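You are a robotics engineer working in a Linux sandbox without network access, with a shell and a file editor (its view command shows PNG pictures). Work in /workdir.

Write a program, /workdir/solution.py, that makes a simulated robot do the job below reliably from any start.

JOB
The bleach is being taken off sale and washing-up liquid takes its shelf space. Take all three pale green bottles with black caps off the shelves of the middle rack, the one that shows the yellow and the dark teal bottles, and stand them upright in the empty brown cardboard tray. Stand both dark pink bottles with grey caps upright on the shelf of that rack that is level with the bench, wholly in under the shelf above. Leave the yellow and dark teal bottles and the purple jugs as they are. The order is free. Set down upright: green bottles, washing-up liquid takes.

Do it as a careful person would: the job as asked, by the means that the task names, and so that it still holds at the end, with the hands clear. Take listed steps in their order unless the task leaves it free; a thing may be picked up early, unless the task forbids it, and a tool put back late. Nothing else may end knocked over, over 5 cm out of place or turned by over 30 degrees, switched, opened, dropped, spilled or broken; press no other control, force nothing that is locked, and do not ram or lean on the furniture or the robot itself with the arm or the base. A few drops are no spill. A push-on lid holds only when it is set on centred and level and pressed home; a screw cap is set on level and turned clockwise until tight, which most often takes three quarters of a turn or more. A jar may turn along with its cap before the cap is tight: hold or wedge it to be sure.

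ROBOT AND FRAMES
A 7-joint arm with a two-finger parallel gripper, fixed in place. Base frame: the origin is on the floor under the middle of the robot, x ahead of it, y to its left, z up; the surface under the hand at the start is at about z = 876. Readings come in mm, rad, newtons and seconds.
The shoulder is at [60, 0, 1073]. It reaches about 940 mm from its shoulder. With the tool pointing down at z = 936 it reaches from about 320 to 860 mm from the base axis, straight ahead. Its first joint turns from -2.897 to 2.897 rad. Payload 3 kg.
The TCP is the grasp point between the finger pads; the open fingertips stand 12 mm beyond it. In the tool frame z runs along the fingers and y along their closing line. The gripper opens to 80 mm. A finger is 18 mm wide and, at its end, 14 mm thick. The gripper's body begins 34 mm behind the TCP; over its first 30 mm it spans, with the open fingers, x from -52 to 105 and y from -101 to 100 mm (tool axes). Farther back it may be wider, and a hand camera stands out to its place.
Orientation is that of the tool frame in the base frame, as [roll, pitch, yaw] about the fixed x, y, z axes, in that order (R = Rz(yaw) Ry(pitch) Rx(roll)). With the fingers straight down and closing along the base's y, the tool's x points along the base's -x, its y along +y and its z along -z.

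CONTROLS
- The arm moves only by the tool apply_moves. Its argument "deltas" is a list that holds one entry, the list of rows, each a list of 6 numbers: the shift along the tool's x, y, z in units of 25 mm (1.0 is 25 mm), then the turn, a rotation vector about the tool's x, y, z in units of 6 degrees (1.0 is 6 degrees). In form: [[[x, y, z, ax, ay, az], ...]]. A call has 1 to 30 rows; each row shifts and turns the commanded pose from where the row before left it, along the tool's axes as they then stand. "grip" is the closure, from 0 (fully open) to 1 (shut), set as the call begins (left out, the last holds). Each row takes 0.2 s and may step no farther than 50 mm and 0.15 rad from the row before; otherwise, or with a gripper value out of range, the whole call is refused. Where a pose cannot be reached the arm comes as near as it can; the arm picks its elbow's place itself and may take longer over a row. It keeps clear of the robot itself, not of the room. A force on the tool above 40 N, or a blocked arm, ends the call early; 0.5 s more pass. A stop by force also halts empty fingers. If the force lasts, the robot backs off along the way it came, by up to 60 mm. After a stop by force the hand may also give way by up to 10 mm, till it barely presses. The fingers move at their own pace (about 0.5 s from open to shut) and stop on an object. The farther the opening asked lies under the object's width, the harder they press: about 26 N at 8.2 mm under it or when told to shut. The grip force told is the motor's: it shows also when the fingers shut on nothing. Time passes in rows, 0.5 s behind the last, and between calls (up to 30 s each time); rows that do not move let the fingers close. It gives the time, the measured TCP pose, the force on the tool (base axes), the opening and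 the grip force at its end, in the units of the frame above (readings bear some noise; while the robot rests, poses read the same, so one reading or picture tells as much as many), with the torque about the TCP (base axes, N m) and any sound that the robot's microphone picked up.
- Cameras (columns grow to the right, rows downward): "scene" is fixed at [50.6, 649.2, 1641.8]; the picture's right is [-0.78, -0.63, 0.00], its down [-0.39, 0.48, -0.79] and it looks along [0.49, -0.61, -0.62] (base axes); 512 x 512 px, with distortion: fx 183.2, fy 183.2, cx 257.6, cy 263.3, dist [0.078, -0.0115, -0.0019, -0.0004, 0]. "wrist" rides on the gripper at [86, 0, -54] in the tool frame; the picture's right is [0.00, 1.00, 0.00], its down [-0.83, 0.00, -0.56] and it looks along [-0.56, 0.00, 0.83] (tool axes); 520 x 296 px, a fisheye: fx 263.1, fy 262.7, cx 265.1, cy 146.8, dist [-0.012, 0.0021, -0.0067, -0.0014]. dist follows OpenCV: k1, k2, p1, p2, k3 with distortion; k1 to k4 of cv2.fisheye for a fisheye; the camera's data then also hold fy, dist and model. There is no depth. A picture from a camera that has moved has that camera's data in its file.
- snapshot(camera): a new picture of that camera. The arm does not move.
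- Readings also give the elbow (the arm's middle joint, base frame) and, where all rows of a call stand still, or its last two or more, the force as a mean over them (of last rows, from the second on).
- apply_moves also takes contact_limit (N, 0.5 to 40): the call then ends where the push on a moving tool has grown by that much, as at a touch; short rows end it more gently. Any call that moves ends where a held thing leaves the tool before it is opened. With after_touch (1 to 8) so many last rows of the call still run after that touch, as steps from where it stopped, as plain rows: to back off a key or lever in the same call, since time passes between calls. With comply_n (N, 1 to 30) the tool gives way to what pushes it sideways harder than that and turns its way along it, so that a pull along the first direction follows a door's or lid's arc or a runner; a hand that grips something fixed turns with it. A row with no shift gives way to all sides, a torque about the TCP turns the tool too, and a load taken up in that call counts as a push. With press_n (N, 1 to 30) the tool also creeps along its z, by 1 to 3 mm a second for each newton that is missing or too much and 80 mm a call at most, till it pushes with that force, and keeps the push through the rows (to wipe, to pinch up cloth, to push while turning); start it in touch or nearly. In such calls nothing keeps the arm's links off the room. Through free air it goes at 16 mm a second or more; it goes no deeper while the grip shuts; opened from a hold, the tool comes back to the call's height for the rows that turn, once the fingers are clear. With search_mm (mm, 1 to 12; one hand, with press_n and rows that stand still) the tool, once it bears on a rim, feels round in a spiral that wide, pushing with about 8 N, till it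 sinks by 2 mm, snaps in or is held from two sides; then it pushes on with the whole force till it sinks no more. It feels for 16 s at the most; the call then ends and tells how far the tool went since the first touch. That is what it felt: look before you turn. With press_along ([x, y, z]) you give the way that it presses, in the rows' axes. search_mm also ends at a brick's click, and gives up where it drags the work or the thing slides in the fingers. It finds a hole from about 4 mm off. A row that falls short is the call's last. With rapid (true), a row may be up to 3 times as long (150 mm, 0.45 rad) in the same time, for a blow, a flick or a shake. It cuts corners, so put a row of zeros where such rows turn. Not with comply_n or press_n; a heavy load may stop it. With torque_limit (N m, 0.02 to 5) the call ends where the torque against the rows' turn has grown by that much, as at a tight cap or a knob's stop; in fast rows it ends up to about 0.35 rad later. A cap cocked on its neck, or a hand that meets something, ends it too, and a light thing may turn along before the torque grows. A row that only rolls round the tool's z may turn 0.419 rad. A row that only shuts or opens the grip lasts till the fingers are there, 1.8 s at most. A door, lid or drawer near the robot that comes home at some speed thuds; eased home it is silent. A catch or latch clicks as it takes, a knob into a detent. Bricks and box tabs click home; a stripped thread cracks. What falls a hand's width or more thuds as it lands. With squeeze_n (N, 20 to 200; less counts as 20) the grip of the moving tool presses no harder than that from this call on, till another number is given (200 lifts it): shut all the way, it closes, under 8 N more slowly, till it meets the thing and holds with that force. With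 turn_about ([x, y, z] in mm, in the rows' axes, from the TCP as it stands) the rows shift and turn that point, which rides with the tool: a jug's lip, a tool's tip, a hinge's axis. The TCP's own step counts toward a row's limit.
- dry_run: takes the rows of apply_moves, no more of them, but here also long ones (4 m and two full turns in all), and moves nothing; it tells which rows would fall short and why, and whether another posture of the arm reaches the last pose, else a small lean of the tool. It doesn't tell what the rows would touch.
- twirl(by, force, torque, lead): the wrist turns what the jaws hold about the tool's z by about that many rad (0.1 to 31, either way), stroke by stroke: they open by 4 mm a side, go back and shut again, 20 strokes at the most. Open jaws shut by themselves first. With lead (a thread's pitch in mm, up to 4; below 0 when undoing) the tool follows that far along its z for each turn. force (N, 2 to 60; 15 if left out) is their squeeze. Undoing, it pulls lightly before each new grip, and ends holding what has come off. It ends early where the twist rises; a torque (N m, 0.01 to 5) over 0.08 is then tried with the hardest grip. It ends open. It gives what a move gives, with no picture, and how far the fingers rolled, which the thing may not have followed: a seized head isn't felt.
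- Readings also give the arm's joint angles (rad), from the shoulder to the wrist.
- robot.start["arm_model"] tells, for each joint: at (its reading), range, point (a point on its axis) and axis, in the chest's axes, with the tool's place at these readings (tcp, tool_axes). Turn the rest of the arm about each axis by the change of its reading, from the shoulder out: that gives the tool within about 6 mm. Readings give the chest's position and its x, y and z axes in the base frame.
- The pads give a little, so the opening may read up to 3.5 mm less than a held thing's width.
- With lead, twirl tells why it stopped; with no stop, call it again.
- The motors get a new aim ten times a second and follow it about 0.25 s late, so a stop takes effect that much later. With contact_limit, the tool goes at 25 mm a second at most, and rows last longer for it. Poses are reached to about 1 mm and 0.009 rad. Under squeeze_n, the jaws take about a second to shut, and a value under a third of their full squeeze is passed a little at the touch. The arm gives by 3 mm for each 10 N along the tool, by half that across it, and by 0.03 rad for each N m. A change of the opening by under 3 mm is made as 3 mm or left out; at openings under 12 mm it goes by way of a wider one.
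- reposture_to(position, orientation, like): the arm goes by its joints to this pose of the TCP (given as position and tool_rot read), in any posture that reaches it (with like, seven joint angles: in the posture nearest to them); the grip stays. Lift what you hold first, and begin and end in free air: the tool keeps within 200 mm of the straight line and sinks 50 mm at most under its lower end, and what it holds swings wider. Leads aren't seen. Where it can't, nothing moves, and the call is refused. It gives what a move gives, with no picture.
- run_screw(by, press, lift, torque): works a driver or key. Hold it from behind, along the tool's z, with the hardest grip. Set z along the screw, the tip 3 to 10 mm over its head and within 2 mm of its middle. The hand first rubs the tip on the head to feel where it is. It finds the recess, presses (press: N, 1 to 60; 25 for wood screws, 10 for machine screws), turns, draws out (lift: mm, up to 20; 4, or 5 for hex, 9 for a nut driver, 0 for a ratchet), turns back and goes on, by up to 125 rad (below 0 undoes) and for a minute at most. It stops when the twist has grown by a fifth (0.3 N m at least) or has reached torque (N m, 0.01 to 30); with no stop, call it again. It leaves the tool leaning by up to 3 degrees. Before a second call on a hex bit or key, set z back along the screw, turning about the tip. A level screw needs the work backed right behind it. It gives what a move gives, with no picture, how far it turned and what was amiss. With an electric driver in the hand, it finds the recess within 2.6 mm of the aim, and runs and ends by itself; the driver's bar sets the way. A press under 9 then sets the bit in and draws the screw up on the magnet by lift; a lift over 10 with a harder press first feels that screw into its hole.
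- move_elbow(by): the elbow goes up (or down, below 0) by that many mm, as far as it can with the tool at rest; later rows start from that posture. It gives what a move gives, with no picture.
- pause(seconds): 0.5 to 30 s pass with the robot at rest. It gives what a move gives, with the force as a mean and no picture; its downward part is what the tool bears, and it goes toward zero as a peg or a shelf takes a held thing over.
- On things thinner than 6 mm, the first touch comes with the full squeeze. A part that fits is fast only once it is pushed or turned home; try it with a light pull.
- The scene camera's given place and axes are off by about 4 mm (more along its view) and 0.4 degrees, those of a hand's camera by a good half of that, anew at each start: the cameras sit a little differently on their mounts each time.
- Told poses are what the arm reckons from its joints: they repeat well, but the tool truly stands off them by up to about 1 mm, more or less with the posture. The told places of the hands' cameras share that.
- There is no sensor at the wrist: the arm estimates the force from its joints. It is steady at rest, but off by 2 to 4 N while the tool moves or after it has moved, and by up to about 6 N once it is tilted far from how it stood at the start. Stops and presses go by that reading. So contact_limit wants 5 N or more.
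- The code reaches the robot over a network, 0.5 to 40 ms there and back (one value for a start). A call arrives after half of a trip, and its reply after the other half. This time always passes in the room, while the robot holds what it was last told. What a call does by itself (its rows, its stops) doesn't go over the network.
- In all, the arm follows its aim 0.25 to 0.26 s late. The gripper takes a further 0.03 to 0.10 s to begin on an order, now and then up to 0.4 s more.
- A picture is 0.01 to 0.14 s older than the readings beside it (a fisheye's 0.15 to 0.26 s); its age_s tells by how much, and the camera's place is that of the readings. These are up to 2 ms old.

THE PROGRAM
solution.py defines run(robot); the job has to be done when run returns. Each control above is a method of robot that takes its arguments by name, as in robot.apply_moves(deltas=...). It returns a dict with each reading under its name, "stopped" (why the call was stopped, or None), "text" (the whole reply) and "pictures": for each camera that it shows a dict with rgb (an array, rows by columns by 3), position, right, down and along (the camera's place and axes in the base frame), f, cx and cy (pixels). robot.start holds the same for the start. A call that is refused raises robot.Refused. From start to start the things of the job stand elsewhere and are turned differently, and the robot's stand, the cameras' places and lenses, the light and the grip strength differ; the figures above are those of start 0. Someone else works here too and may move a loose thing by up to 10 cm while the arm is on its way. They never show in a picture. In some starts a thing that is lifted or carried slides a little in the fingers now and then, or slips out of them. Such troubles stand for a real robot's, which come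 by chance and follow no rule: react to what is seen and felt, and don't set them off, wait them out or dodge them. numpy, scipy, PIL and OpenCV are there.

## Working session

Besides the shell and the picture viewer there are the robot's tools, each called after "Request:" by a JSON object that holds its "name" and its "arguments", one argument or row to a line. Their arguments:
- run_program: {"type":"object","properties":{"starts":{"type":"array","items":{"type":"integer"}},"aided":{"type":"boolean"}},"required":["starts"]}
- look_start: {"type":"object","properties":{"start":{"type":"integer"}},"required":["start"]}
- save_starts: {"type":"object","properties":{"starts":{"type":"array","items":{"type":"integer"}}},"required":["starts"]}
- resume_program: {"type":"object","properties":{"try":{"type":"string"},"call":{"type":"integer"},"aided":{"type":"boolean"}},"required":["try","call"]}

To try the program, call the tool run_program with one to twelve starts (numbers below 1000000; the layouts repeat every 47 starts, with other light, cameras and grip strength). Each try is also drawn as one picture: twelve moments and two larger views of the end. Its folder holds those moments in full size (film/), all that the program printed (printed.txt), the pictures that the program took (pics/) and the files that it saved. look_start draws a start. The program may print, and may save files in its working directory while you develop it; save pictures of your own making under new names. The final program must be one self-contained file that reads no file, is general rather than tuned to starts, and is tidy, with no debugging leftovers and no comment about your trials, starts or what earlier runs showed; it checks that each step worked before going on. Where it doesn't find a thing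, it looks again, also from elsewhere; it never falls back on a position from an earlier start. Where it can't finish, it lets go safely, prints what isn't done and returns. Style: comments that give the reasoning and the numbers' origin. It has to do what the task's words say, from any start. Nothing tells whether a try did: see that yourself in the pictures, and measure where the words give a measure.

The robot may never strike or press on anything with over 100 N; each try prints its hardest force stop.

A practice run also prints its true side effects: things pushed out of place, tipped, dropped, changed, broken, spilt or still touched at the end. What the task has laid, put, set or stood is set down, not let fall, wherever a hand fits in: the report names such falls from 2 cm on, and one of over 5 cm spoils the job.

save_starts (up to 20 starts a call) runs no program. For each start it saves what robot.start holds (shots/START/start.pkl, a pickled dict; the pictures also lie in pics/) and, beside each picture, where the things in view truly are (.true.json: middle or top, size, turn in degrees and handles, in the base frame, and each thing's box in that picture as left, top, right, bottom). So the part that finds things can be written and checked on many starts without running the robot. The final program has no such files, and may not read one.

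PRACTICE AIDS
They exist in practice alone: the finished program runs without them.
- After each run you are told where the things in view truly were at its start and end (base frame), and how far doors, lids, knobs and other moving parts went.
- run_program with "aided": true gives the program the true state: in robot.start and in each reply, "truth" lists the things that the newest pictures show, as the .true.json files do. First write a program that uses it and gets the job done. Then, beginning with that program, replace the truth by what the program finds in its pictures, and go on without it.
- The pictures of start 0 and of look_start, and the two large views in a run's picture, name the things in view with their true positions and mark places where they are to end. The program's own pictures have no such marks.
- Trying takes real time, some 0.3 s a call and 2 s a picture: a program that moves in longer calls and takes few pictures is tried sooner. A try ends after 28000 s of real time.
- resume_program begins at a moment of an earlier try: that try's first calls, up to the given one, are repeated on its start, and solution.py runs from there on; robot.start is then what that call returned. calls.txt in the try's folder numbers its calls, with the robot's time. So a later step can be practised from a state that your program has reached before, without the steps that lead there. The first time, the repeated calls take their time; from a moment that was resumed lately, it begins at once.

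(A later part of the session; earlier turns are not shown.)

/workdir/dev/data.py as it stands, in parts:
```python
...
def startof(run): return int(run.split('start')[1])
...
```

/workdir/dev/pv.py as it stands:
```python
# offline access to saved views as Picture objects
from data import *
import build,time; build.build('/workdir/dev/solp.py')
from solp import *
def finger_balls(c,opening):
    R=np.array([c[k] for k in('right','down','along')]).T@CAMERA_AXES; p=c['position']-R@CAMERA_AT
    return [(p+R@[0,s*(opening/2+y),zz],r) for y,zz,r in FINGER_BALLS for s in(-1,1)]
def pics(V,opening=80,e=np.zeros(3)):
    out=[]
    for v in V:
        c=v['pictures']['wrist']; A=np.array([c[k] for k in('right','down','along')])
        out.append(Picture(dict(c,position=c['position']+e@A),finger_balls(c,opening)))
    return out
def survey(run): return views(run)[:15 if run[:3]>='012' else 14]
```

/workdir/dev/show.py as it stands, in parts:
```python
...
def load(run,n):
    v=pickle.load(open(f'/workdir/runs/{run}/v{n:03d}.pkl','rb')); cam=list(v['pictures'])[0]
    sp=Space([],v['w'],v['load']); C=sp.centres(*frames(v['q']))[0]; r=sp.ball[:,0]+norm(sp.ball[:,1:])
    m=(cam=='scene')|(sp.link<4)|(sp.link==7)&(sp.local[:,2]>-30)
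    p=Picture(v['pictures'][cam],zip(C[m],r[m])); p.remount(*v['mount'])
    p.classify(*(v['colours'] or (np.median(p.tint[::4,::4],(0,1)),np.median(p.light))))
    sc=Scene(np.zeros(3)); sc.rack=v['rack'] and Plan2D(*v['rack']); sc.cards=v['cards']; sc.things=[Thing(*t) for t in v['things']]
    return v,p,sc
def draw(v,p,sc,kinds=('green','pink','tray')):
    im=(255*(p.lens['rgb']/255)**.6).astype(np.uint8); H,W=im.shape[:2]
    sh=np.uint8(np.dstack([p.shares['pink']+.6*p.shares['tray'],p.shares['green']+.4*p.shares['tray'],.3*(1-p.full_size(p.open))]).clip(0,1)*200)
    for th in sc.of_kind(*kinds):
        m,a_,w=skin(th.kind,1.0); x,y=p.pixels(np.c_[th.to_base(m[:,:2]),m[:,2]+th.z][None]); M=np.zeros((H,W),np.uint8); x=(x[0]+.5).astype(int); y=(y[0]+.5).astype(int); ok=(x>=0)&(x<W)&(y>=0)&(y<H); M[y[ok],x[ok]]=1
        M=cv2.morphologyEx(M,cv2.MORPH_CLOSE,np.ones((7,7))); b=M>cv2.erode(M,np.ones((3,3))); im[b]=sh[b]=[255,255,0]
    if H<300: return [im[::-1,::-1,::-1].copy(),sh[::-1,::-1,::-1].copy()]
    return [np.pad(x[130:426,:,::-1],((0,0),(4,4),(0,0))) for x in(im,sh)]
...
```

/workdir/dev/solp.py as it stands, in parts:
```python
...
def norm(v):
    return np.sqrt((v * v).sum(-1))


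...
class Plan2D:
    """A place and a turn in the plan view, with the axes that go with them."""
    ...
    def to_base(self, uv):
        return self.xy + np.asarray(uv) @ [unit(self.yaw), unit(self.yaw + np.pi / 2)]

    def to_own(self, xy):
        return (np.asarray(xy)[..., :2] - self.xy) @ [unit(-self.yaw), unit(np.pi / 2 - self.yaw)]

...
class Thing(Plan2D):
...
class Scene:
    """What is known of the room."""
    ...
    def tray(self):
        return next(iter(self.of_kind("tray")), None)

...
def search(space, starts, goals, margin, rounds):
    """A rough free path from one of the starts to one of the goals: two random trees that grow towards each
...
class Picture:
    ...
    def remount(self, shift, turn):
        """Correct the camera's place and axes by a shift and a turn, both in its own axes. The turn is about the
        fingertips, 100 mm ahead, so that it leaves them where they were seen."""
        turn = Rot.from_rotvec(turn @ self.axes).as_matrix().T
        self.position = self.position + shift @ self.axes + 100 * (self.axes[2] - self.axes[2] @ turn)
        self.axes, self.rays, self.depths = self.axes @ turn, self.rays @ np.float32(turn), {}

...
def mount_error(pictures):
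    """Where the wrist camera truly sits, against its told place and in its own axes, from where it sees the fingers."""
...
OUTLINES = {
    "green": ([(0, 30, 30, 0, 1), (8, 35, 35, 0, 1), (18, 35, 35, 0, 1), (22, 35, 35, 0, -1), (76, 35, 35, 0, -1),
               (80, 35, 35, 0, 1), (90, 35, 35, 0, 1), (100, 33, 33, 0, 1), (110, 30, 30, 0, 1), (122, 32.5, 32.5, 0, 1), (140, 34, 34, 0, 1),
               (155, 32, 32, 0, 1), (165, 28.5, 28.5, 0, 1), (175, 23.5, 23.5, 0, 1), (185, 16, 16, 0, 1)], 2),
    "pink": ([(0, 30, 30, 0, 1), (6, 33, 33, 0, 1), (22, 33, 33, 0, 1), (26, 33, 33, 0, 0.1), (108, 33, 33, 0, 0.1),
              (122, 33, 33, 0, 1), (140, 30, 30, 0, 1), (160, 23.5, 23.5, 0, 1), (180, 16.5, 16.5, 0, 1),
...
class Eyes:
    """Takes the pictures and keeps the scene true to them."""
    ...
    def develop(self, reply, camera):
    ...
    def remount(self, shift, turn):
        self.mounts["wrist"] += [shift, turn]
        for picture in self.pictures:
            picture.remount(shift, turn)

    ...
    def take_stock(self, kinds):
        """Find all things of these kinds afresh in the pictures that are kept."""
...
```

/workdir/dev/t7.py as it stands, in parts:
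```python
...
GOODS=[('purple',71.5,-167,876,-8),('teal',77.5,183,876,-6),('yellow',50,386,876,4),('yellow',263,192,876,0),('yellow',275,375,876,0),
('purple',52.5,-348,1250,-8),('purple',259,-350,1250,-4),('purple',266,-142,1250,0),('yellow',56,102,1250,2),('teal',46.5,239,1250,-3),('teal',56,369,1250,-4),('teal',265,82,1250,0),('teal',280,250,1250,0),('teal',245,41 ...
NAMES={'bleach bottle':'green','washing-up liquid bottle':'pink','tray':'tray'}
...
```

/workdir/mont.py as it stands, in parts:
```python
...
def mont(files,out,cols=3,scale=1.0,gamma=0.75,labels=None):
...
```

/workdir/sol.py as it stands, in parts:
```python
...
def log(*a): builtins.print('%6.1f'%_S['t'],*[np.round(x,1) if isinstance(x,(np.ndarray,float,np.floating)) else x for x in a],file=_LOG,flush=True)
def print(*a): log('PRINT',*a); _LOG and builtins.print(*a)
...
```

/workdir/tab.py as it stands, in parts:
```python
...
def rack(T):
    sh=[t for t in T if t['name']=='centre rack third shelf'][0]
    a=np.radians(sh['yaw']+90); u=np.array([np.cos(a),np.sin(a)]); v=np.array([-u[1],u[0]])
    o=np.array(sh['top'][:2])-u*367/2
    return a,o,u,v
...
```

View /workdir/pics/t.png

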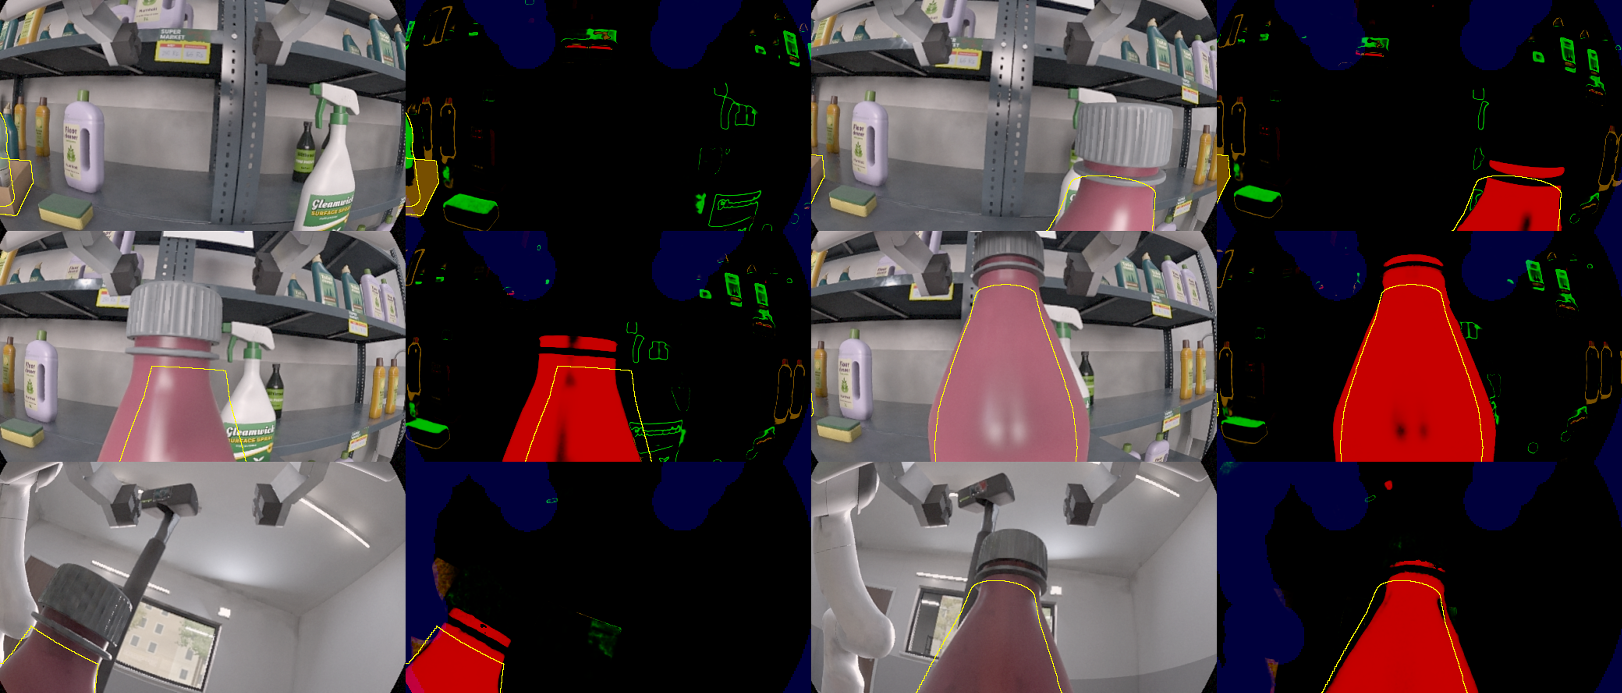

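Request:
{"name": "run_program", "arguments": {
  "starts": [48,51,52,53,54,56,57,60]
}}

```text
start 48: the program ran to its end; ended at 493 s after 321 calls; force stops 0; side effects: none; picture: runs/014_start48/film.png
truly, at the start (base frame, mm): bleach bottle middle [986.0, 129.0, 976.0], turned -111.0 degrees; tray top [383.0, 215.0, 880.0], turned -44.0 degrees; bleach bottle middle [710.0, 537.0, 976.0], turned 66.0 degrees; bleach bottle middle [595.0, 371.0, 1350.0], turned 64.0 degrees; washing-up liquid bottle middle [685.0, -70.0, 982.0], turned 11.0 degrees; centre rack third shelf top [668.0, 476.0, 876.0], turned -45.0 degrees; washing-up liquid bottle middle [71.0, 329.0, 982.0], turned -132.0 degrees; bleach cap middle [595.0, 371.0, 1446.0], turned 64.0 degrees; price card middle [755.0, 116.0, 1583.0], turned -45.0 degrees; bathroom cleaner cap middle [505.0, 458.0, 1475.0], turned -43.0 degrees; bathroom cleaner bottle middle [505.0, 458.0, 1363.0], turned -43.0 degrees; lemon washing powder box middle [593.0, 330.0, 1713.0], turned -45.0 degrees; lemon washing powder box middle [701.0, 220.0, 1713.0], turned -44.0 degrees; price card middle [379.0, 493.0, 1583.0], turned -45.0 degrees; floor cleaner cap middle [817.0, 141.0, 1489.0], turned -53.0 degrees
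truly, at the end (base frame, mm): bleach bottle middle [419.0, 249.0, 980.0], turned -27.0 degrees; tray top [383.0, 215.0, 880.0], turned -44.0 degrees; bleach bottle middle [282.0, 250.0, 980.0], turned 119.0 degrees; bleach bottle middle [490.0, 178.0, 980.0], turned 89.0 degrees; washing-up liquid bottle middle [805.0, 186.0, 983.0], turned 16.0 degrees; centre rack third shelf top [668.0, 476.0, 876.0], turned -45.0 degrees; washing-up liquid bottle middle [537.0, 454.0, 983.0], turned 90.0 degrees; price card middle [755.0, 116.0, 1583.0], turned -45.0 degrees; floor cleaner cap middle [817.0, 141.0, 1489.0], turned -53.0 degrees; floor cleaner jug middle [821.0, 137.0, 1371.0], turned -53.0 degrees; lavender washing powder box middle [815.0, 108.0, 1713.0], turned -45.0 degrees; lemon washing powder box middle [701.0, 220.0, 1713.0], turned -44.0 degrees; price card middle [828.0, 44.0, 1215.0], turned -45.0 degrees; lemon washing powder box middle [593.0, 330.0, 1713.0], turned -45.0 degrees; floor cleaner cap middle [965.0, 286.0, 1489.0], turned -49.0 degrees; floor cleaner jug middle [969.0, 282.0, 1371.0], turned -49.0 degrees
truly, parts that move: spray bottle trigger turns from 0 (shut) to 20 (open) degrees: -0 at the start, -0 to -0 on the way, -0 at the end
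Done: all five bottles are seen in their places.

start 51: the program ran to its end; ended at 442 s after 287 calls; force stops 0; side effects: none; picture: runs/014_start51/film.png
truly, at the start (base frame, mm): bleach bottle middle [581.0, -600.0, 976.0], turned 84.0 degrees; tray top [399.0, -139.0, 880.0], turned -49.0 degrees; bleach bottle middle [769.0, -486.0, 976.0], turned -144.0 degrees; bleach bottle middle [694.0, -343.0, 1350.0], turned -134.0 degrees; washing-up liquid bottle middle [177.0, -465.0, 982.0], turned -145.0 degrees; centre rack third shelf top [688.0, -385.0, 876.0], turned -135.0 degrees; washing-up liquid bottle middle [562.0, 185.0, 982.0], turned -57.0 degrees; price card middle [328.0, -473.0, 1583.0], turned -135.0 degrees; floor cleaner jug middle [349.0, -538.0, 1371.0], turned -143.0 degrees; lemon washing powder box middle [432.0, -418.0, 1713.0], turned -134.0 degrees; lemon washing powder box middle [542.0, -310.0, 1713.0], turned -135.0 degrees; bathroom cleaner cap middle [670.0, -222.0, 1475.0], turned -133.0 degrees; lavender washing powder box middle [320.0, -532.0, 1713.0], turned -135.0 degrees; bathroom cleaner bottle middle [670.0, -222.0, 1363.0], turned -133.0 degrees; price card middle [256.0, -545.0, 1215.0], turned -135.0 degrees; bleach cap middle [694.0, -343.0, 1446.0], turned -134.0 degrees
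truly, at the end (base frame, mm): bleach bottle middle [504.0, -185.0, 980.0], turned 57.0 degrees; bleach bottle middle [433.0, -248.0, 980.0], turned 131.0 degrees; bleach bottle middle [377.0, -43.0, 980.0], turned -84.0 degrees; washing-up liquid bottle middle [364.0, -556.0, 982.0], turned -148.0 degrees; centre rack third shelf top [688.0, -385.0, 876.0], turned -135.0 degrees; washing-up liquid bottle middle [628.0, -288.0, 983.0], turned -150.0 degrees; price card middle [328.0, -473.0, 1583.0], turned -135.0 degrees; floor cleaner cap middle [354.0, -535.0, 1489.0], turned -143.0 degrees; floor cleaner jug middle [349.0, -538.0, 1371.0], turned -143.0 degrees; lavender washing powder box middle [320.0, -532.0, 1713.0], turned -135.0 degrees; lemon washing powder box middle [432.0, -418.0, 1713.0], turned -134.0 degrees; price card middle [256.0, -545.0, 1215.0], turned -135.0 degrees; lemon washing powder box middle [542.0, -310.0, 1713.0], turned -135.0 degrees; floor cleaner cap middle [499.0, -682.0, 1489.0], turned -139.0 degrees; floor cleaner jug middle [494.0, -686.0, 1371.0], turned -139.0 degrees; floor cleaner cap middle [652.0, -544.0, 1489.0], turned -139.0 degrees
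truly, parts that move: spray bottle trigger turns from 0 (shut) to 20 (open) degrees: -0 at the start, -0 to -0 on the way, -0 at the end
Done: all five bottles are seen in their places.

start 52: the program ran to its end; ended at 490 s after 296 calls; force stops 0; side effects: none; picture: runs/014_start52/film.png
truly, at the start (base frame, mm): bleach bottle middle [807.0, 342.0, 976.0], turned -106.0 degrees; tray top [206.0, 413.0, 880.0], turned 132.0 degrees; bleach bottle middle [497.0, 759.0, 976.0], turned 72.0 degrees; bleach bottle middle [522.0, 597.0, 1350.0], turned 34.0 degrees; washing-up liquid bottle middle [347.0, 134.0, 982.0], turned 10.0 degrees; centre rack third shelf top [526.0, 688.0, 876.0], turned -45.0 degrees; washing-up liquid bottle middle [143.0, 711.0, 982.0], turned -39.0 degrees; washing-up liquid cap middle [347.0, 134.0, 1084.0], turned 10.0 degrees; bathroom cleaner cap middle [364.0, 670.0, 1475.0], turned -43.0 degrees; price card middle [614.0, 328.0, 1583.0], turned -45.0 degrees; bathroom cleaner bottle middle [364.0, 670.0, 1363.0], turned -43.0 degrees; lemon washing powder box middle [452.0, 542.0, 1713.0], turned -45.0 degrees
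truly, at the end (base frame, mm): bleach bottle middle [172.0, 518.0, 980.0], turned -65.0 degrees; tray top [206.0, 413.0, 880.0], turned 132.0 degrees; bleach bottle middle [247.0, 445.0, 980.0], turned 159.0 degrees; bleach bottle middle [311.0, 366.0, 980.0], turned 132.0 degrees; washing-up liquid bottle middle [661.0, 398.0, 982.0], turned -42.0 degrees; centre rack third shelf top [526.0, 688.0, 876.0], turned -45.0 degrees; washing-up liquid bottle middle [450.0, 615.0, 982.0], turned -71.0 degrees; price card middle [614.0, 328.0, 1583.0], turned -45.0 degrees; floor cleaner cap middle [676.0, 354.0, 1489.0], turned -53.0 degrees; floor cleaner jug middle [679.0, 349.0, 1371.0], turned -53.0 degrees; lavender washing powder box middle [674.0, 320.0, 1713.0], turned -45.0 degrees; lemon washing powder box middle [559.0, 432.0, 1713.0], turned -44.0 degrees; price card middle [687.0, 256.0, 1215.0], turned -45.0 degrees; lemon washing powder box middle [452.0, 542.0, 1713.0], turned -45.0 degrees; floor cleaner cap middle [824.0, 499.0, 1489.0], turned -49.0 degrees; floor cleaner jug middle [827.0, 494.0, 1371.0], turned -49.0 degrees
truly, parts that move: spray bottle trigger turns from 0 (shut) to 20 (open) degrees: -0 at the start, -0 to -0 on the way, -0 at the end
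Done: all five bottles are seen in their places.

start 53: the program ran to its end; ended at 531 s after 325 calls; force stops 0; side effects: none; picture: runs/014_start53/film.png
truly, at the start (base frame, mm): bleach bottle middle [868.0, -205.0, 976.0], turned -70.0 degrees; tray top [487.0, 55.0, 880.0], turned -68.0 degrees; bleach bottle middle [889.0, 3.0, 976.0], turned -65.0 degrees; bleach bottle middle [835.0, -188.0, 1350.0], turned -86.0 degrees; washing-up liquid bottle middle [350.0, -437.0, 982.0], turned -140.0 degrees; centre rack third shelf top [859.0, 14.0, 876.0], turned -90.0 degrees; washing-up liquid bottle middle [503.0, 427.0, 982.0], turned 83.0 degrees; price card middle [666.0, 231.0, 1583.0], turned -90.0 degrees; toilet cleaner cap middle [722.0, 274.0, 1444.0], turned -93.0 degrees; bathroom cleaner cap middle [731.0, 116.0, 1475.0], turned -88.0 degrees
truly, at the end (base frame, mm): bleach bottle middle [493.0, 159.0, 980.0], turned 1.0 degrees; tray top [487.0, 55.0, 880.0], turned -68.0 degrees; bleach bottle middle [488.0, -52.0, 980.0], turned 177.0 degrees; bleach bottle middle [407.0, 121.0, 980.0], turned 12.0 degrees; washing-up liquid bottle middle [754.0, -286.0, 982.0], turned -140.0 degrees; centre rack third shelf top [859.0, 14.0, 876.0], turned -90.0 degrees; washing-up liquid bottle middle [753.0, 88.0, 983.0], turned -7.0 degrees; price card middle [666.0, -302.0, 1583.0], turned -90.0 degrees; floor cleaner cap middle [728.0, -328.0, 1489.0], turned -98.0 degrees; floor cleaner jug middle [727.0, -334.0, 1371.0], turned -98.0 degrees; lavender washing powder box middle [703.0, -350.0, 1713.0], turned -91.0 degrees; lemon washing powder box middle [701.0, -190.0, 1713.0], turned -89.0 degrees; price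 card middle [666.0, -405.0, 1215.0], turned -90.0 degrees; lemon washing powder box middle [703.0, -36.0, 1713.0], turned -90.0 degrees; floor cleaner cap middle [935.0, -330.0, 1489.0], turned -94.0 degrees; floor cleaner jug middle [935.0, -336.0, 1371.0], turned -94.0 degrees
truly, parts that move: spray bottle trigger turns from 0 (shut) to 20 (open) degrees: -0 at the start, -0 to -0 on the way, -0 at the end
Done: all five bottles are seen in their places.

start 54: the program ran to its end; ended at 442 s after 286 calls; force stops 0; side effects: none; picture: runs/014_start54/film.png
truly, at the start (base frame, mm): bleach bottle middle [897.0, -286.0, 976.0], turned -91.0 degrees; tray top [553.0, 17.0, 880.0], turned 2.0 degrees; bleach bottle middle [800.0, 24.0, 976.0], turned -172.0 degrees; bleach bottle middle [760.0, -98.0, 1350.0], turned -28.0 degrees; washing-up liquid bottle middle [379.0, -296.0, 982.0], turned -88.0 degrees; centre rack third shelf top [909.0, 64.0, 876.0], turned -90.0 degrees; washing-up liquid bottle middle [507.0, 192.0, 982.0], turned -13.0 degrees; price card middle [716.0, 281.0, 1583.0], turned -90.0 degrees
truly, at the end (base frame, mm): bleach bottle middle [655.0, -24.0, 980.0], turned -98.0 degrees; tray top [553.0, 17.0, 880.0], turned 2.0 degrees; bleach bottle middle [656.0, 65.0, 980.0], turned -138.0 degrees; bleach bottle middle [556.0, -25.0, 980.0], turned -56.0 degrees; washing-up liquid bottle middle [803.0, -236.0, 982.0], turned -91.0 degrees; centre rack third shelf top [909.0, 64.0, 876.0], turned -90.0 degrees; washing-up liquid bottle middle [800.0, 141.0, 982.0], turned -72.0 degrees; price card middle [716.0, -252.0, 1583.0], turned -90.0 degrees; floor cleaner cap middle [778.0, -278.0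, 1489.0], turned -98.0 degrees; floor cleaner jug middle [777.0, -284.0, 1371.0], turned -98.0 degrees; lavender washing powder box middle [753.0, -300.0, 1713.0], turned -91.0 degrees; lemon washing powder box middle [751.0, -140.0, 1713.0], turned -89.0 degrees; price card middle [716.0, -355.0, 1215.0], turned -90.0 degrees; lemon washing powder box middle [753.0, 14.0, 1713.0], turned -90.0 degrees; floor cleaner cap middle [985.0, -280.0, 1489.0], turned -94.0 degrees; floor cleaner jug middle [985.0, -286.0, 1371.0], turned -94.0 degrees
truly, parts that move: spray bottle trigger turns from 0 (shut) to 20 (open) degrees: -0 at the start, -0 to -0 on the way, -0 at the end
Done: all five bottles are seen in their places.

start 56: the program ran to its end; ended at 589 s after 391 calls; force stops 0; side effects: none; picture: runs/014_start56/film.png
truly, at the start (base frame, mm): bleach bottle middle [797.0, -305.0, 976.0], turned -31.0 degrees; tray top [526.0, -13.0, 880.0], turned 170.0 degrees; bleach bottle middle [752.0, 91.0, 976.0], turned 100.0 degrees; bleach bottle middle [825.0, 26.0, 1350.0], turned -68.0 degrees; washing-up liquid bottle middle [415.0, -622.0, 982.0], turned 50.0 degrees; centre rack third shelf top [858.0, 15.0, 876.0], turned -90.0 degrees; washing-up liquid bottle middle [581.0, 453.0, 982.0], turned 145.0 degrees; price card middle [666.0, 231.0, 1583.0], turned -90.0 degrees
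truly, at the end (base frame, mm): bleach bottle middle [431.0, -47.0, 980.0], turned 75.0 degrees; bleach bottle middle [540.0, 32.0, 980.0], turned 26.0 degrees; bleach bottle middle [522.0, -65.0, 980.0], turned -30.0 degrees; washing-up liquid bottle middle [755.0, -386.0, 983.0], turned 37.0 degrees; centre rack third shelf top [858.0, 15.0, 876.0], turned -90.0 degrees; washing-up liquid bottle middle [753.0, -7.0, 982.0], turned 101.0 degrees; price card middle [666.0, -302.0, 1583.0], turned -90.0 degrees; floor cleaner cap middle [728.0, -328.0, 1489.0], turned -98.0 degrees; floor cleaner jug middle [727.0, -333.0, 1371.0], turned -98.0 degrees; lavender washing powder box middle [703.0, -350.0, 1713.0], turned -90.0 degrees; lemon washing powder box middle [701.0, -190.0, 1713.0], turned -89.0 degrees; price card middle [666.0, -405.0, 1215.0], turned -90.0 degrees; lemon washing powder box middle [703.0, -36.0, 1713.0], turned -90.0 degrees; floor cleaner cap middle [935.0, -330.0, 1489.0], turned -94.0 degrees; floor cleaner jug middle [935.0, -335.0, 1371.0], turned -94.0 degrees; floor cleaner cap middle [946.0, -124.0, 1489.0], turned -94.0 degrees
truly, parts that move: spray bottle trigger turns from 0 (shut) to 20 (open) degrees: -0 at the start, -0 to -0 on the way, -0 at the end
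Looking again: the bottle slipped out of the fingers.
Done: all five bottles are seen in their places.

start 57: the program ran to its end; ended at 573 s after 355 calls; force stops 0; side effects: none; picture: runs/014_start57/film.png
truly, at the start (base frame, mm): bleach bottle middle [872.0, 55.0, 976.0], turned -75.0 degrees; tray top [430.0, 376.0, 880.0], turned 169.0 degrees; bleach bottle middle [728.0, 275.0, 976.0], turned -88.0 degrees; bleach bottle middle [795.0, 45.0, 1350.0], turned 21.0 degrees; washing-up liquid bottle middle [453.0, -165.0, 982.0], turned -149.0 degrees; centre rack third shelf top [808.0, 265.0, 876.0], turned -90.0 degrees; washing-up liquid bottle middle [503.0, 618.0, 982.0], turned 81.0 degrees; price card middle [616.0, -52.0, 1583.0], turned -90.0 degrees; floor cleaner cap middle [678.0, -78.0, 1489.0], turned -98.0 degrees; floor cleaner jug middle [677.0, -83.0, 1371.0], turned -98.0 degrees; price card middle [616.0, -155.0, 1215.0], turned -90.0 degrees; lavender washing powder box middle [653.0, -100.0, 1713.0], turned -90.0 degrees; lemon washing powder box middle [651.0, 60.0, 1713.0], turned -89.0 degrees; washing-up liquid cap middle [453.0, -165.0, 1084.0], turned -149.0 degrees; bleach cap middle [795.0, 45.0, 1446.0], turned 21.0 degrees
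truly, at the end (base frame, mm): bleach bottle middle [438.0, 422.0, 980.0], turned -66.0 degrees; bleach bottle middle [537.0, 403.0, 980.0], turned -71.0 degrees; bleach bottle middle [344.0, 442.0, 980.0], turned -20.0 degrees; washing-up liquid bottle middle [702.0, 340.0, 982.0], turned -77.0 degrees; centre rack third shelf top [808.0, 265.0, 876.0], turned -90.0 degrees; washing-up liquid bottle middle [703.0, 242.0, 983.0], turned 79.0 degrees; price card middle [616.0, -52.0, 1583.0], turned -90.0 degrees; floor cleaner cap middle [678.0, -78.0, 1489.0], turned -98.0 degrees; floor cleaner jug middle [677.0, -83.0, 1371.0], turned -98.0 degrees; lavender washing powder box middle [653.0, -100.0, 1713.0], turned -90.0 degrees; lemon washing powder box middle [651.0, 60.0, 1713.0], turned -89.0 degrees; price card middle [616.0, -155.0, 1215.0], turned -90.0 degrees; lemon washing powder box middle [653.0, 214.0, 1713.0], turned -90.0 degrees; floor cleaner cap middle [885.0, -80.0, 1489.0], turned -94.0 degrees; floor cleaner jug middle [885.0, -85.0, 1371.0], turned -94.0 degrees; floor cleaner cap middle [896.0, 126.0, 1489.0], turned -94.0 degrees
truly, parts that move: spray bottle trigger turns from 0 (shut) to 20 (open) degrees: -0 at the start, -0 to -0 on the way, -0 at the end
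Looking again: a green bottle has been moved.
Done: all five bottles are seen in their places.

start 60: the program ran to its end; ended at 531 s after 328 calls; force stops 0; side effects: none; picture: runs/014_start60/film.png
truly, at the start (base frame, mm): bleach bottle middle [940.0, 122.0, 976.0], turned 82.0 degrees; tray top [368.0, 184.0, 880.0], turned 138.0 degrees; bleach bottle middle [701.0, 604.0, 976.0], turned -44.0 degrees; bleach bottle middle [760.0, 299.0, 1350.0], turned 37.0 degrees; washing-up liquid bottle middle [758.0, -304.0, 982.0], turned -145.0 degrees; centre rack third shelf top [668.0, 476.0, 876.0], turned -45.0 degrees; washing-up liquid bottle middle [124.0, 251.0, 982.0], turned 167.0 degrees; bathroom cleaner cap middle [505.0, 458.0, 1475.0], turned -43.0 degrees; price card middle [379.0, 493.0, 1583.0], turned -45.0 degrees; bathroom cleaner bottle middle [505.0, 458.0, 1363.0], turned -43.0 degrees; toilet cleaner cap middle [387.0, 563.0, 1444.0], turned -48.0 degrees; toilet cleaner bottle middle [401.0, 548.0, 1343.0], turned -48.0 degrees; lemon washing powder box middle [483.0, 438.0, 1713.0], turned -45.0 degrees; lemon washing powder box middle [593.0, 330.0, 1713.0], turned -45.0 degrees; washing-up liquid cap middle [124.0, 251.0, 1084.0], turned 167.0 degrees; lavender washing powder box middle [376.0, 547.0, 1713.0], turned -44.0 degrees
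truly, at the end (base frame, mm): bleach bottle middle [326.0, 285.0, 980.0], turned -102.0 degrees; tray top [368.0, 184.0, 880.0], turned 138.0 degrees; bleach bottle middle [399.0, 218.0, 980.0], turned -10.0 degrees; bleach bottle middle [472.0, 151.0, 980.0], turned 165.0 degrees; washing-up liquid bottle middle [803.0, 189.0, 982.0], turned -102.0 degrees; centre rack third shelf top [668.0, 476.0, 876.0], turned -45.0 degrees; washing-up liquid bottle middle [574.0, 419.0, 983.0], turned 72.0 degrees; price card middle [755.0, 116.0, 1583.0], turned -45.0 degrees; floor cleaner cap middle [817.0, 141.0, 1489.0], turned -53.0 degrees; floor cleaner jug middle [821.0, 137.0, 1371.0], turned -53.0 degrees; lavender washing powder box middle [815.0, 108.0, 1713.0], turned -45.0 degrees; lemon washing powder box middle [701.0, 220.0, 1713.0], turned -44.0 degrees; price card middle [828.0, 44.0, 1215.0], turned -45.0 degrees; lemon washing powder box middle [593.0, 330.0, 1713.0], turned -45.0 degrees; floor cleaner jug middle [969.0, 282.0, 1371.0], turned -49.0 degrees
truly, parts that move: spray bottle trigger turns from 0 (shut) to 20 (open) degrees: -0 at the start, -0 to -0 on the way, -0 at the end
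Done: all five bottles are seen in their places.
```

```bash
cd /workdir; cat > dev/lg.sh <<'E'
#!/bin/bash
# short logs
for r in "$@"; do echo "== $r"; grep -v 'stopped in row [6-9]: the force on the tool changed by as much' $r/log.txt | sed -e 's/cards .* clutter/clutter/' -e 's/; the commanded pose now lies.*got//' | grep -v 'stock [48] pics' | cut -c1-220; done
E
chmod +x dev/lg.sh; dev/lg.sh runs/014_start56 runs/014_start57; grep -h -E 'RAISED|check|TRAY|way_to|SOUND|width' runs/014_start{48,51,52,53,54,60}/log.txt | cut -c1-160; du -sh runs; df -h /workdir | tail -1
```

```text
== runs/014_start56
  87.6 stock 15 pics up to 15 cpu 13.7 robot [-667.  -17.] yaw -0.1 goods 13 clutter [(-82.0, -225.0, 50)]  
  87.6      tray [-138.  -30.] ; pink [-86. 439.] ; pink [-255. -637.] ; green [85. 76.] ; green [ 131. -321.] ; green [160.  12.]U ;
 104.7 MOVE green [ 131. -321.] 876.0 -> [-50. -93.] up [-1.0, -0.0, -0.07] len 165 52 cpu 2.7
 137.4 stopped stopped in row 7: the held thing left the tool; the commanded pose is now the measured one F [ 0.2 -2.1  0.7] z 1098.2
 137.4    width 0.0 F [ 0.2 -2.1  0.7] at [  65. -290.] 1098.2
 137.4 RAISED follow Trouble the bottle slipped out of the fingers at [  65. -290.] 1098.2 F [ 0.2 -2.1  0.7]
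 138.7 PRINT Looking again: the bottle slipped out of the fingers.
 230.8 stock 11 pics up to 32 cpu 9.4 robot [-668.  -17.] yaw -0.1 goods 13 clutter [(-82.0, -225.0, 50)]  
 230.8      tray [-135.  -30.] ; pink [-87. 439.] ; pink [-255. -637.] ; green [84. 76.] ; green [ 110. -317.] ; green [160.  12.]U ;
 243.5 MOVE green [ 110. -317.] 876.0 -> [-239.  -59.] up [-0.98, -0.0, -0.17] len 76 69 cpu 2.1
 281.3    put green [-239.  -60.] tcp above nominal 0.8
 282.4 MOVE green [84. 76.] 876.0 -> [-127.   16.] up [-0.87, -0.0, -0.48] len 115 80 cpu 2.1
 325.9    put green [-127.   16.] tcp above nominal 0.0
 327.0 MOVE green [160.  12.] 1250.0 -> [-143.  -76.] up [-1.0, -0.0, -0.07] len 208 87 cpu 2.8
 346.8    check 51 dist 38.2 corrected [-2.2  1.4] 
 350.0    check 52 dist 5.3 corrected [ 2.6 -3.9] 
 370.9    put green [-144.  -76.] tcp above nominal -0.4
 372.0 MOVE pink [-255. -637.] 876.0 -> [  85. -400.] up [-0.93, -0.0, -0.37] len 220 79 cpu 3.7
 422.0    put pink [  86. -401.] tcp above nominal -0.1
 423.1 MOVE pink [-87. 439.] 876.0 -> [ 85. -25.] up [-0.93, 0.0, -0.37] len 249 61 cpu 4.3
 462.0    check 65 dist 84.2 corrected [ 7.6 -6.2] 
 464.8    check 66 dist 30.7 corrected [-1.7  6.8] 
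 467.6    check 67 dist 6.1 corrected [-5.4 -2.4] 
 489.8    put pink [ 86. -26.] tcp above nominal 0.3
 490.9 no move; pending [] cpu 0.0
 575.5 stock 11 pics up to 81 cpu 10.2 robot [-668.  -16.] yaw -0.0 goods 13 clutter [(-82.0, -230.0, 50)]  
 575.5      pink [ 81. -22.] ; pink [  83. -399.] ; green [-128.   18.] ; green [-146.  -80.] ; green [-237.  -62.] ; tray [-140.  -29.] ;
 588.6 no move; pending [] cpu 0.0
 588.6 PRINT Done: all five bottles are seen in their places.
== runs/014_start57
 100.9 stock 15 pics up to 15 cpu 13.0 robot [-617. -266.] yaw -0.1 goods 14 clutter [(-82.0, -230.0, 50)]  
 100.9      tray [-184.  111.] ; pink [-117.  353.] ; pink [-165. -432.] ; green [112.  10.] ; green [ 255. -211.] ; green [ 178. -221.]U ;
 117.4 MOVE green [112.  10.] 876.0 -> [-80. 139.] up [-0.93, 0.0, -0.37] len 130 64 cpu 2.6
 160.8    put green [-80. 140.] tcp above nominal 0.0
 161.9 MOVE green [ 255. -211.] 876.0 -> [-175.  157.] up [-0.98, 0.0, -0.17] len 147 129 cpu 7.8
 200.1    check 28 dist 12.2 corrected [10.6 -5.6] 
 206.3 RAISED check Moved a green bottle has been moved at [ 258. -219.] 1071.6 F [-0.2  1.5  0.4]
 217.1 PRINT Looking again: a green bottle has been moved.
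 282.2 stock 11 pics up to 40 cpu 10.1 robot [-617. -265.] yaw 0.0 goods 14 clutter [(-82.0, -225.0, 50)]  
 282.2      tray [-185.  110.] ; pink [-116.  354.] ; pink [-164. -431.] ; green [-77. 140.] ; green [ 257. -213.] ; green [ 179. -222.]U ;
 295.5 MOVE green [ 257. -213.] 876.0 -> [-176.  156.] up [-1.0, 0.0, -0.07] len 146 126 cpu 6.8
 352.8    put green [-175.  156.] tcp above nominal 1.1
 353.9 MOVE green [ 179. -222.] 1250.0 -> [-271.  176.] up [-0.98, 0.0, -0.17] len 67 76 cpu 1.6
 392.4    put green [-270.  175.] tcp above nominal 0.2
 393.5 MOVE pink [-116.  354.] 876.0 -> [ 85. -25.] up [-1.0, 0.0, -0.07] len 34 87 cpu 6.9
 439.2    put pink [ 85. -24.] tcp above nominal 0.4
 440.3 MOVE pink [-164. -431.] 876.0 -> [85. 75.] up [-0.93, -0.0, -0.37] len 222 59 cpu 4.2
 486.6    put pink [86. 76.] tcp above nominal 0.4
 487.7 no move; pending [] cpu 0.0
 559.3 stock 11 pics up to 80 cpu 10.3 robot [-617. -263.] yaw 0.1 goods 14 clutter [(-82.0, -230.0, 50)]  
 559.3      tray [-181.  109.] ; pink [ 82. -23.] ; pink [84. 75.] ; green [-81. 139.] ; green [-177.  164.] ; green [-271.  183.] ;
 573.0 no move; pending [] cpu 0.0
 573.0 PRINT Done: all five bottles are seen in their places.
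 170.9    check 18 dist 114.2 corrected [-1.3  2.6] 
 320.8    check 40 dist 63.0 corrected [5.1 0.4] 
 282.8    check 40 dist 83.6 corrected [ 4.2 -1.6] 
 338.7    check 40 dist 72.3 corrected [-1.6  5.4] 
 341.3    check 41 dist 31.9 corrected [-0.3 -7.1] 
 228.4    width 29.2 F [ 2.1  2.  -4.6] at [60.  0.] 1084.8
 246.1    check 31 dist 36.4 corrected [7.2 4.2] 
 360.9    check 44 dist 150.5 corrected [5.3 0.7] 
 131.9    check 20 dist 36.6 corrected [-1.4 -4.5] 
 135.0    check 21 dist 6.9 corrected [ 2.8 -5.6] 
 137.9    check 22 dist 9.0 corrected [0.3 8.7] 
 165.3    check 17 dist 175.2 corrected [-2.7  3.6] 
 240.7    check 24 dist 129.8 corrected [-3.3 -0.1] 
 244.0    check 25 dist 57.1 corrected [ 3.1 -0.3] 
 248.0    check 26 dist 53.7 corrected [-3.6  0.5] 
 252.7    check 27 dist 4.4 corrected [ 4.3 -1.7] 
 307.9 RAISED follow Strayed the arm cannot keep to its path at [  88. -100.] 1471.1 F [-2.5  1.7 -3.8]
1.2G	runs
/dev/vda        252G  2.6G   79G   4% /
```

```bash
cd /workdir && export OMP_NUM_THREADS=1 && grep -H -E 'check' runs/014_start{48,51,52,53,54,60}/log.txt | cut -c6-100; python3 dev/show.py 014_start57:27,28,29 014_start56:52,65 014_start54:20,21,22
```

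```text
014_start48/log.txt: 170.9    check 18 dist 114.2 corrected [-1.3  2.6] 
014_start48/log.txt: 320.8    check 40 dist 63.0 corrected [5.1 0.4] 
014_start51/log.txt: 282.8    check 40 dist 83.6 corrected [ 4.2 -1.6] 
014_start52/log.txt: 338.7    check 40 dist 72.3 corrected [-1.6  5.4] 
014_start52/log.txt: 341.3    check 41 dist 31.9 corrected [-0.3 -7.1] 
014_start53/log.txt: 246.1    check 31 dist 36.4 corrected [7.2 4.2] 
014_start53/log.txt: 360.9    check 44 dist 150.5 corrected [5.3 0.7] 
014_start54/log.txt: 131.9    check 20 dist 36.6 corrected [-1.4 -4.5] 
014_start54/log.txt: 135.0    check 21 dist 6.9 corrected [ 2.8 -5.6] 
014_start54/log.txt: 137.9    check 22 dist 9.0 corrected [0.3 8.7] 
014_start60/log.txt: 165.3    check 17 dist 175.2 corrected [-2.7  3.6] 
014_start60/log.txt: 240.7    check 24 dist 129.8 corrected [-3.3 -0.1] 
014_start60/log.txt: 244.0    check 25 dist 57.1 corrected [ 3.1 -0.3] 
014_start60/log.txt: 248.0    check 26 dist 53.7 corrected [-3.6  0.5] 
014_start60/log.txt: 252.7    check 27 dist 4.4 corrected [ 4.3 -1.7] 
```

View /workdir/pics/t.png

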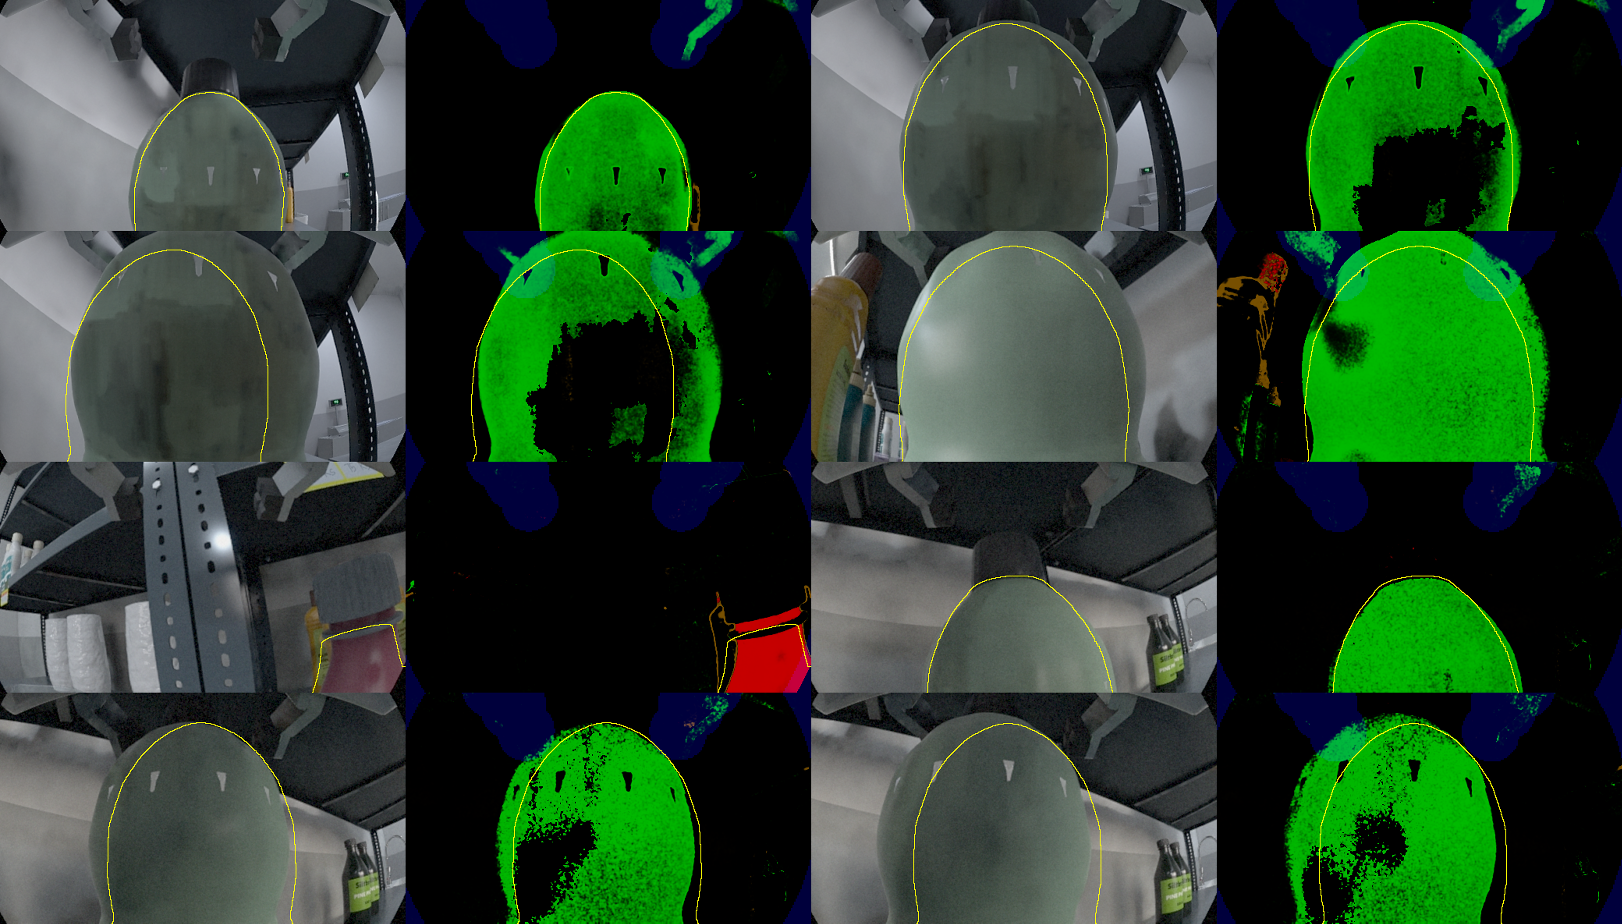

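```bash
cd /workdir && export OMP_NUM_THREADS=1 && ls runs/014_start56 | grep -v pkl; cat > dev/cmp.py <<'E'
# first full survey of each run against the layout's true start places
import sys,glob,re,os; sys.path.insert(0,'/workdir'); os.chdir('/workdir')
import numpy as np,tab
N={'bleach bottle':'green','washing-up liquid bottle':'pink','tray':'tray'}
for r in sorted(glob.glob('runs/'+sys.argv[1])):
    s=int(r.split('start')[1])%47
    if s==25 or not os.path.exists(f'shots/{s}'): continue
    d,T=tab.load(s); a,o,u,v=tab.rack(T); o=o-7.5*u
    L=[l for l in open(r+'/log.txt') if re.search(r'(pink|green) \[.*;',l)]
    if not L: continue
    F=[(k,np.array([float(x),float(y)]),bool(U)) for k,x,y,U in re.findall(r'(\w+) \[ *(-?\d+)\. +(-?\d+)\.\](U?)',L[0])]
    out=[]
    for t in T:
        if t['name'] in N:
            c=np.array(t.get('centre') or t['top']); p=np.array([(c[:2]-o)@u,(c[:2]-o)@v])
            out.append('%s %.0f'%(N[t['name']][0],min([np.linalg.norm(p-x) for k,x,U in F if k==N[t['name']] and U==(c[2]>1250)],default=999)))
    print(r,', '.join(out))
E
python3 dev/cmp.py '01[34]*'
```

```text
calls.txt
film
film.png
log.txt
pics
printed.txt
solution.py
runs/013_start0 g 6, t 0, g 3, g 1, p 2, p 3
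runs/013_start3 g 3, t 4, g 2, g 1, p 3, p 3
runs/014_start48 g 4, t 5, g 1, g 1, p 2, p 5
runs/014_start51 g 2, t 9, g 2, g 2, p 2, p 2
runs/014_start52 g 5, t 4, g 2, g 2, p 1, p 3
runs/014_start53 g 1, t 2, g 1, g 1, p 2, p 6
runs/014_start54 g 4, t 9, g 2, g 1, p 2, p 1
runs/014_start56 g 1, t 4, g 0, g 2, p 3, p 1
runs/014_start57 g 1, t 3, g 1, g 1, p 2, p 3
runs/014_start60 g 3, t 4, g 3, g 1, p 2, p 2
```

```bash
cd /workdir && export OMP_NUM_THREADS=1 && cat > dev/resurvey.py <<'E'
# redo a run's first survey offline with the present code
from show import *
import tab,os; os.chdir('/workdir')
from t7 import GOODS,NAMES
class A: holding=None
def truth0(run):
    d,T=tab.load(startof(run)%47); a,o,u,v=tab.rack(T); R=Plan2D(o-7.5*u,a)
    G=[Thing(k,R.to_base([x+7.5,y]),z,a+np.radians(w)) for k,x,y,z,w in GOODS]
    for t in T:
        if t['name'] in NAMES:
            c=t.get('centre') or t['top']; G.append(Thing(NAMES[t['name']],c[:2],1250. if c[2]>1250 else 876.,np.radians(t['yaw'])))
    return R,G
def redo(run,last=15,first=1,stock=True):
    V=[pickle.load(open(f'/workdir/runs/{run}/v{n:03d}.pkl','rb')) for n in range(1,last+1)]
    arm=A(); arm.q,arm.width=V[0]['q'],V[0]['w']; rob=A(); rob.start=V[0]; sc=Scene(np.zeros(3)); e=Eyes(rob,arm,sc)
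    for n,v in enumerate(V[1:],2):
        if 'wrist' in v['pictures'] and v['tag']=='look':
            arm.q,arm.width=v['q'],v['w']; p=e.develop(v,'wrist'); p.n=n; e.pictures.append(p)
        if n==8: e.remount(mount_error(e.pictures),np.zeros(3)); sc.rack=truth0(run)[0]
    e.pictures[0].n=1
    if first>1: e.pictures=[p for p in e.pictures if p.n>=first]
    if stock: e.take_stock(OUTLINES)
    return e,sc
if __name__=='__main__':
    ims=[]
    for a in sys.argv[1:]:
        run,idx=a.split(':'); e,sc=redo(run); R,T=truth0(run); tt=[t for t in T if t.kind=='tray'][0]
        print(run,R.to_own(sc.tray.xy)-R.to_own(tt.xy),np.degrees(sc.tray.yaw-tt.yaw)%180,e.mounts['wrist'])
        sc.things=T
        for n in map(int,idx.split(',')): ims+=draw(None,e.pictures[n-1],sc)
    mont(ims,'/workdir/pics/t.png',4,.78,1)
E
python3 dev/resurvey.py 014_start51:2,3,10,11 014_start54:3,4,10,11
```

```text
014_start51 [7.63504781 0.85225126] 179.98929543408426 [[ 1.50000000e+00  1.90000000e+00 -4.75000000e+00]
 [ 8.47716875e-04  1.49125797e-03 -2.44856034e-03]]
014_start54 [9.19369423 1.01031611] 179.14591559026164 [[ 3.00000000e-01 -8.00000000e-01 -7.75000000e+00]
 [-2.55640905e-03  1.08215893e-03 -7.72996569e-04]]
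```

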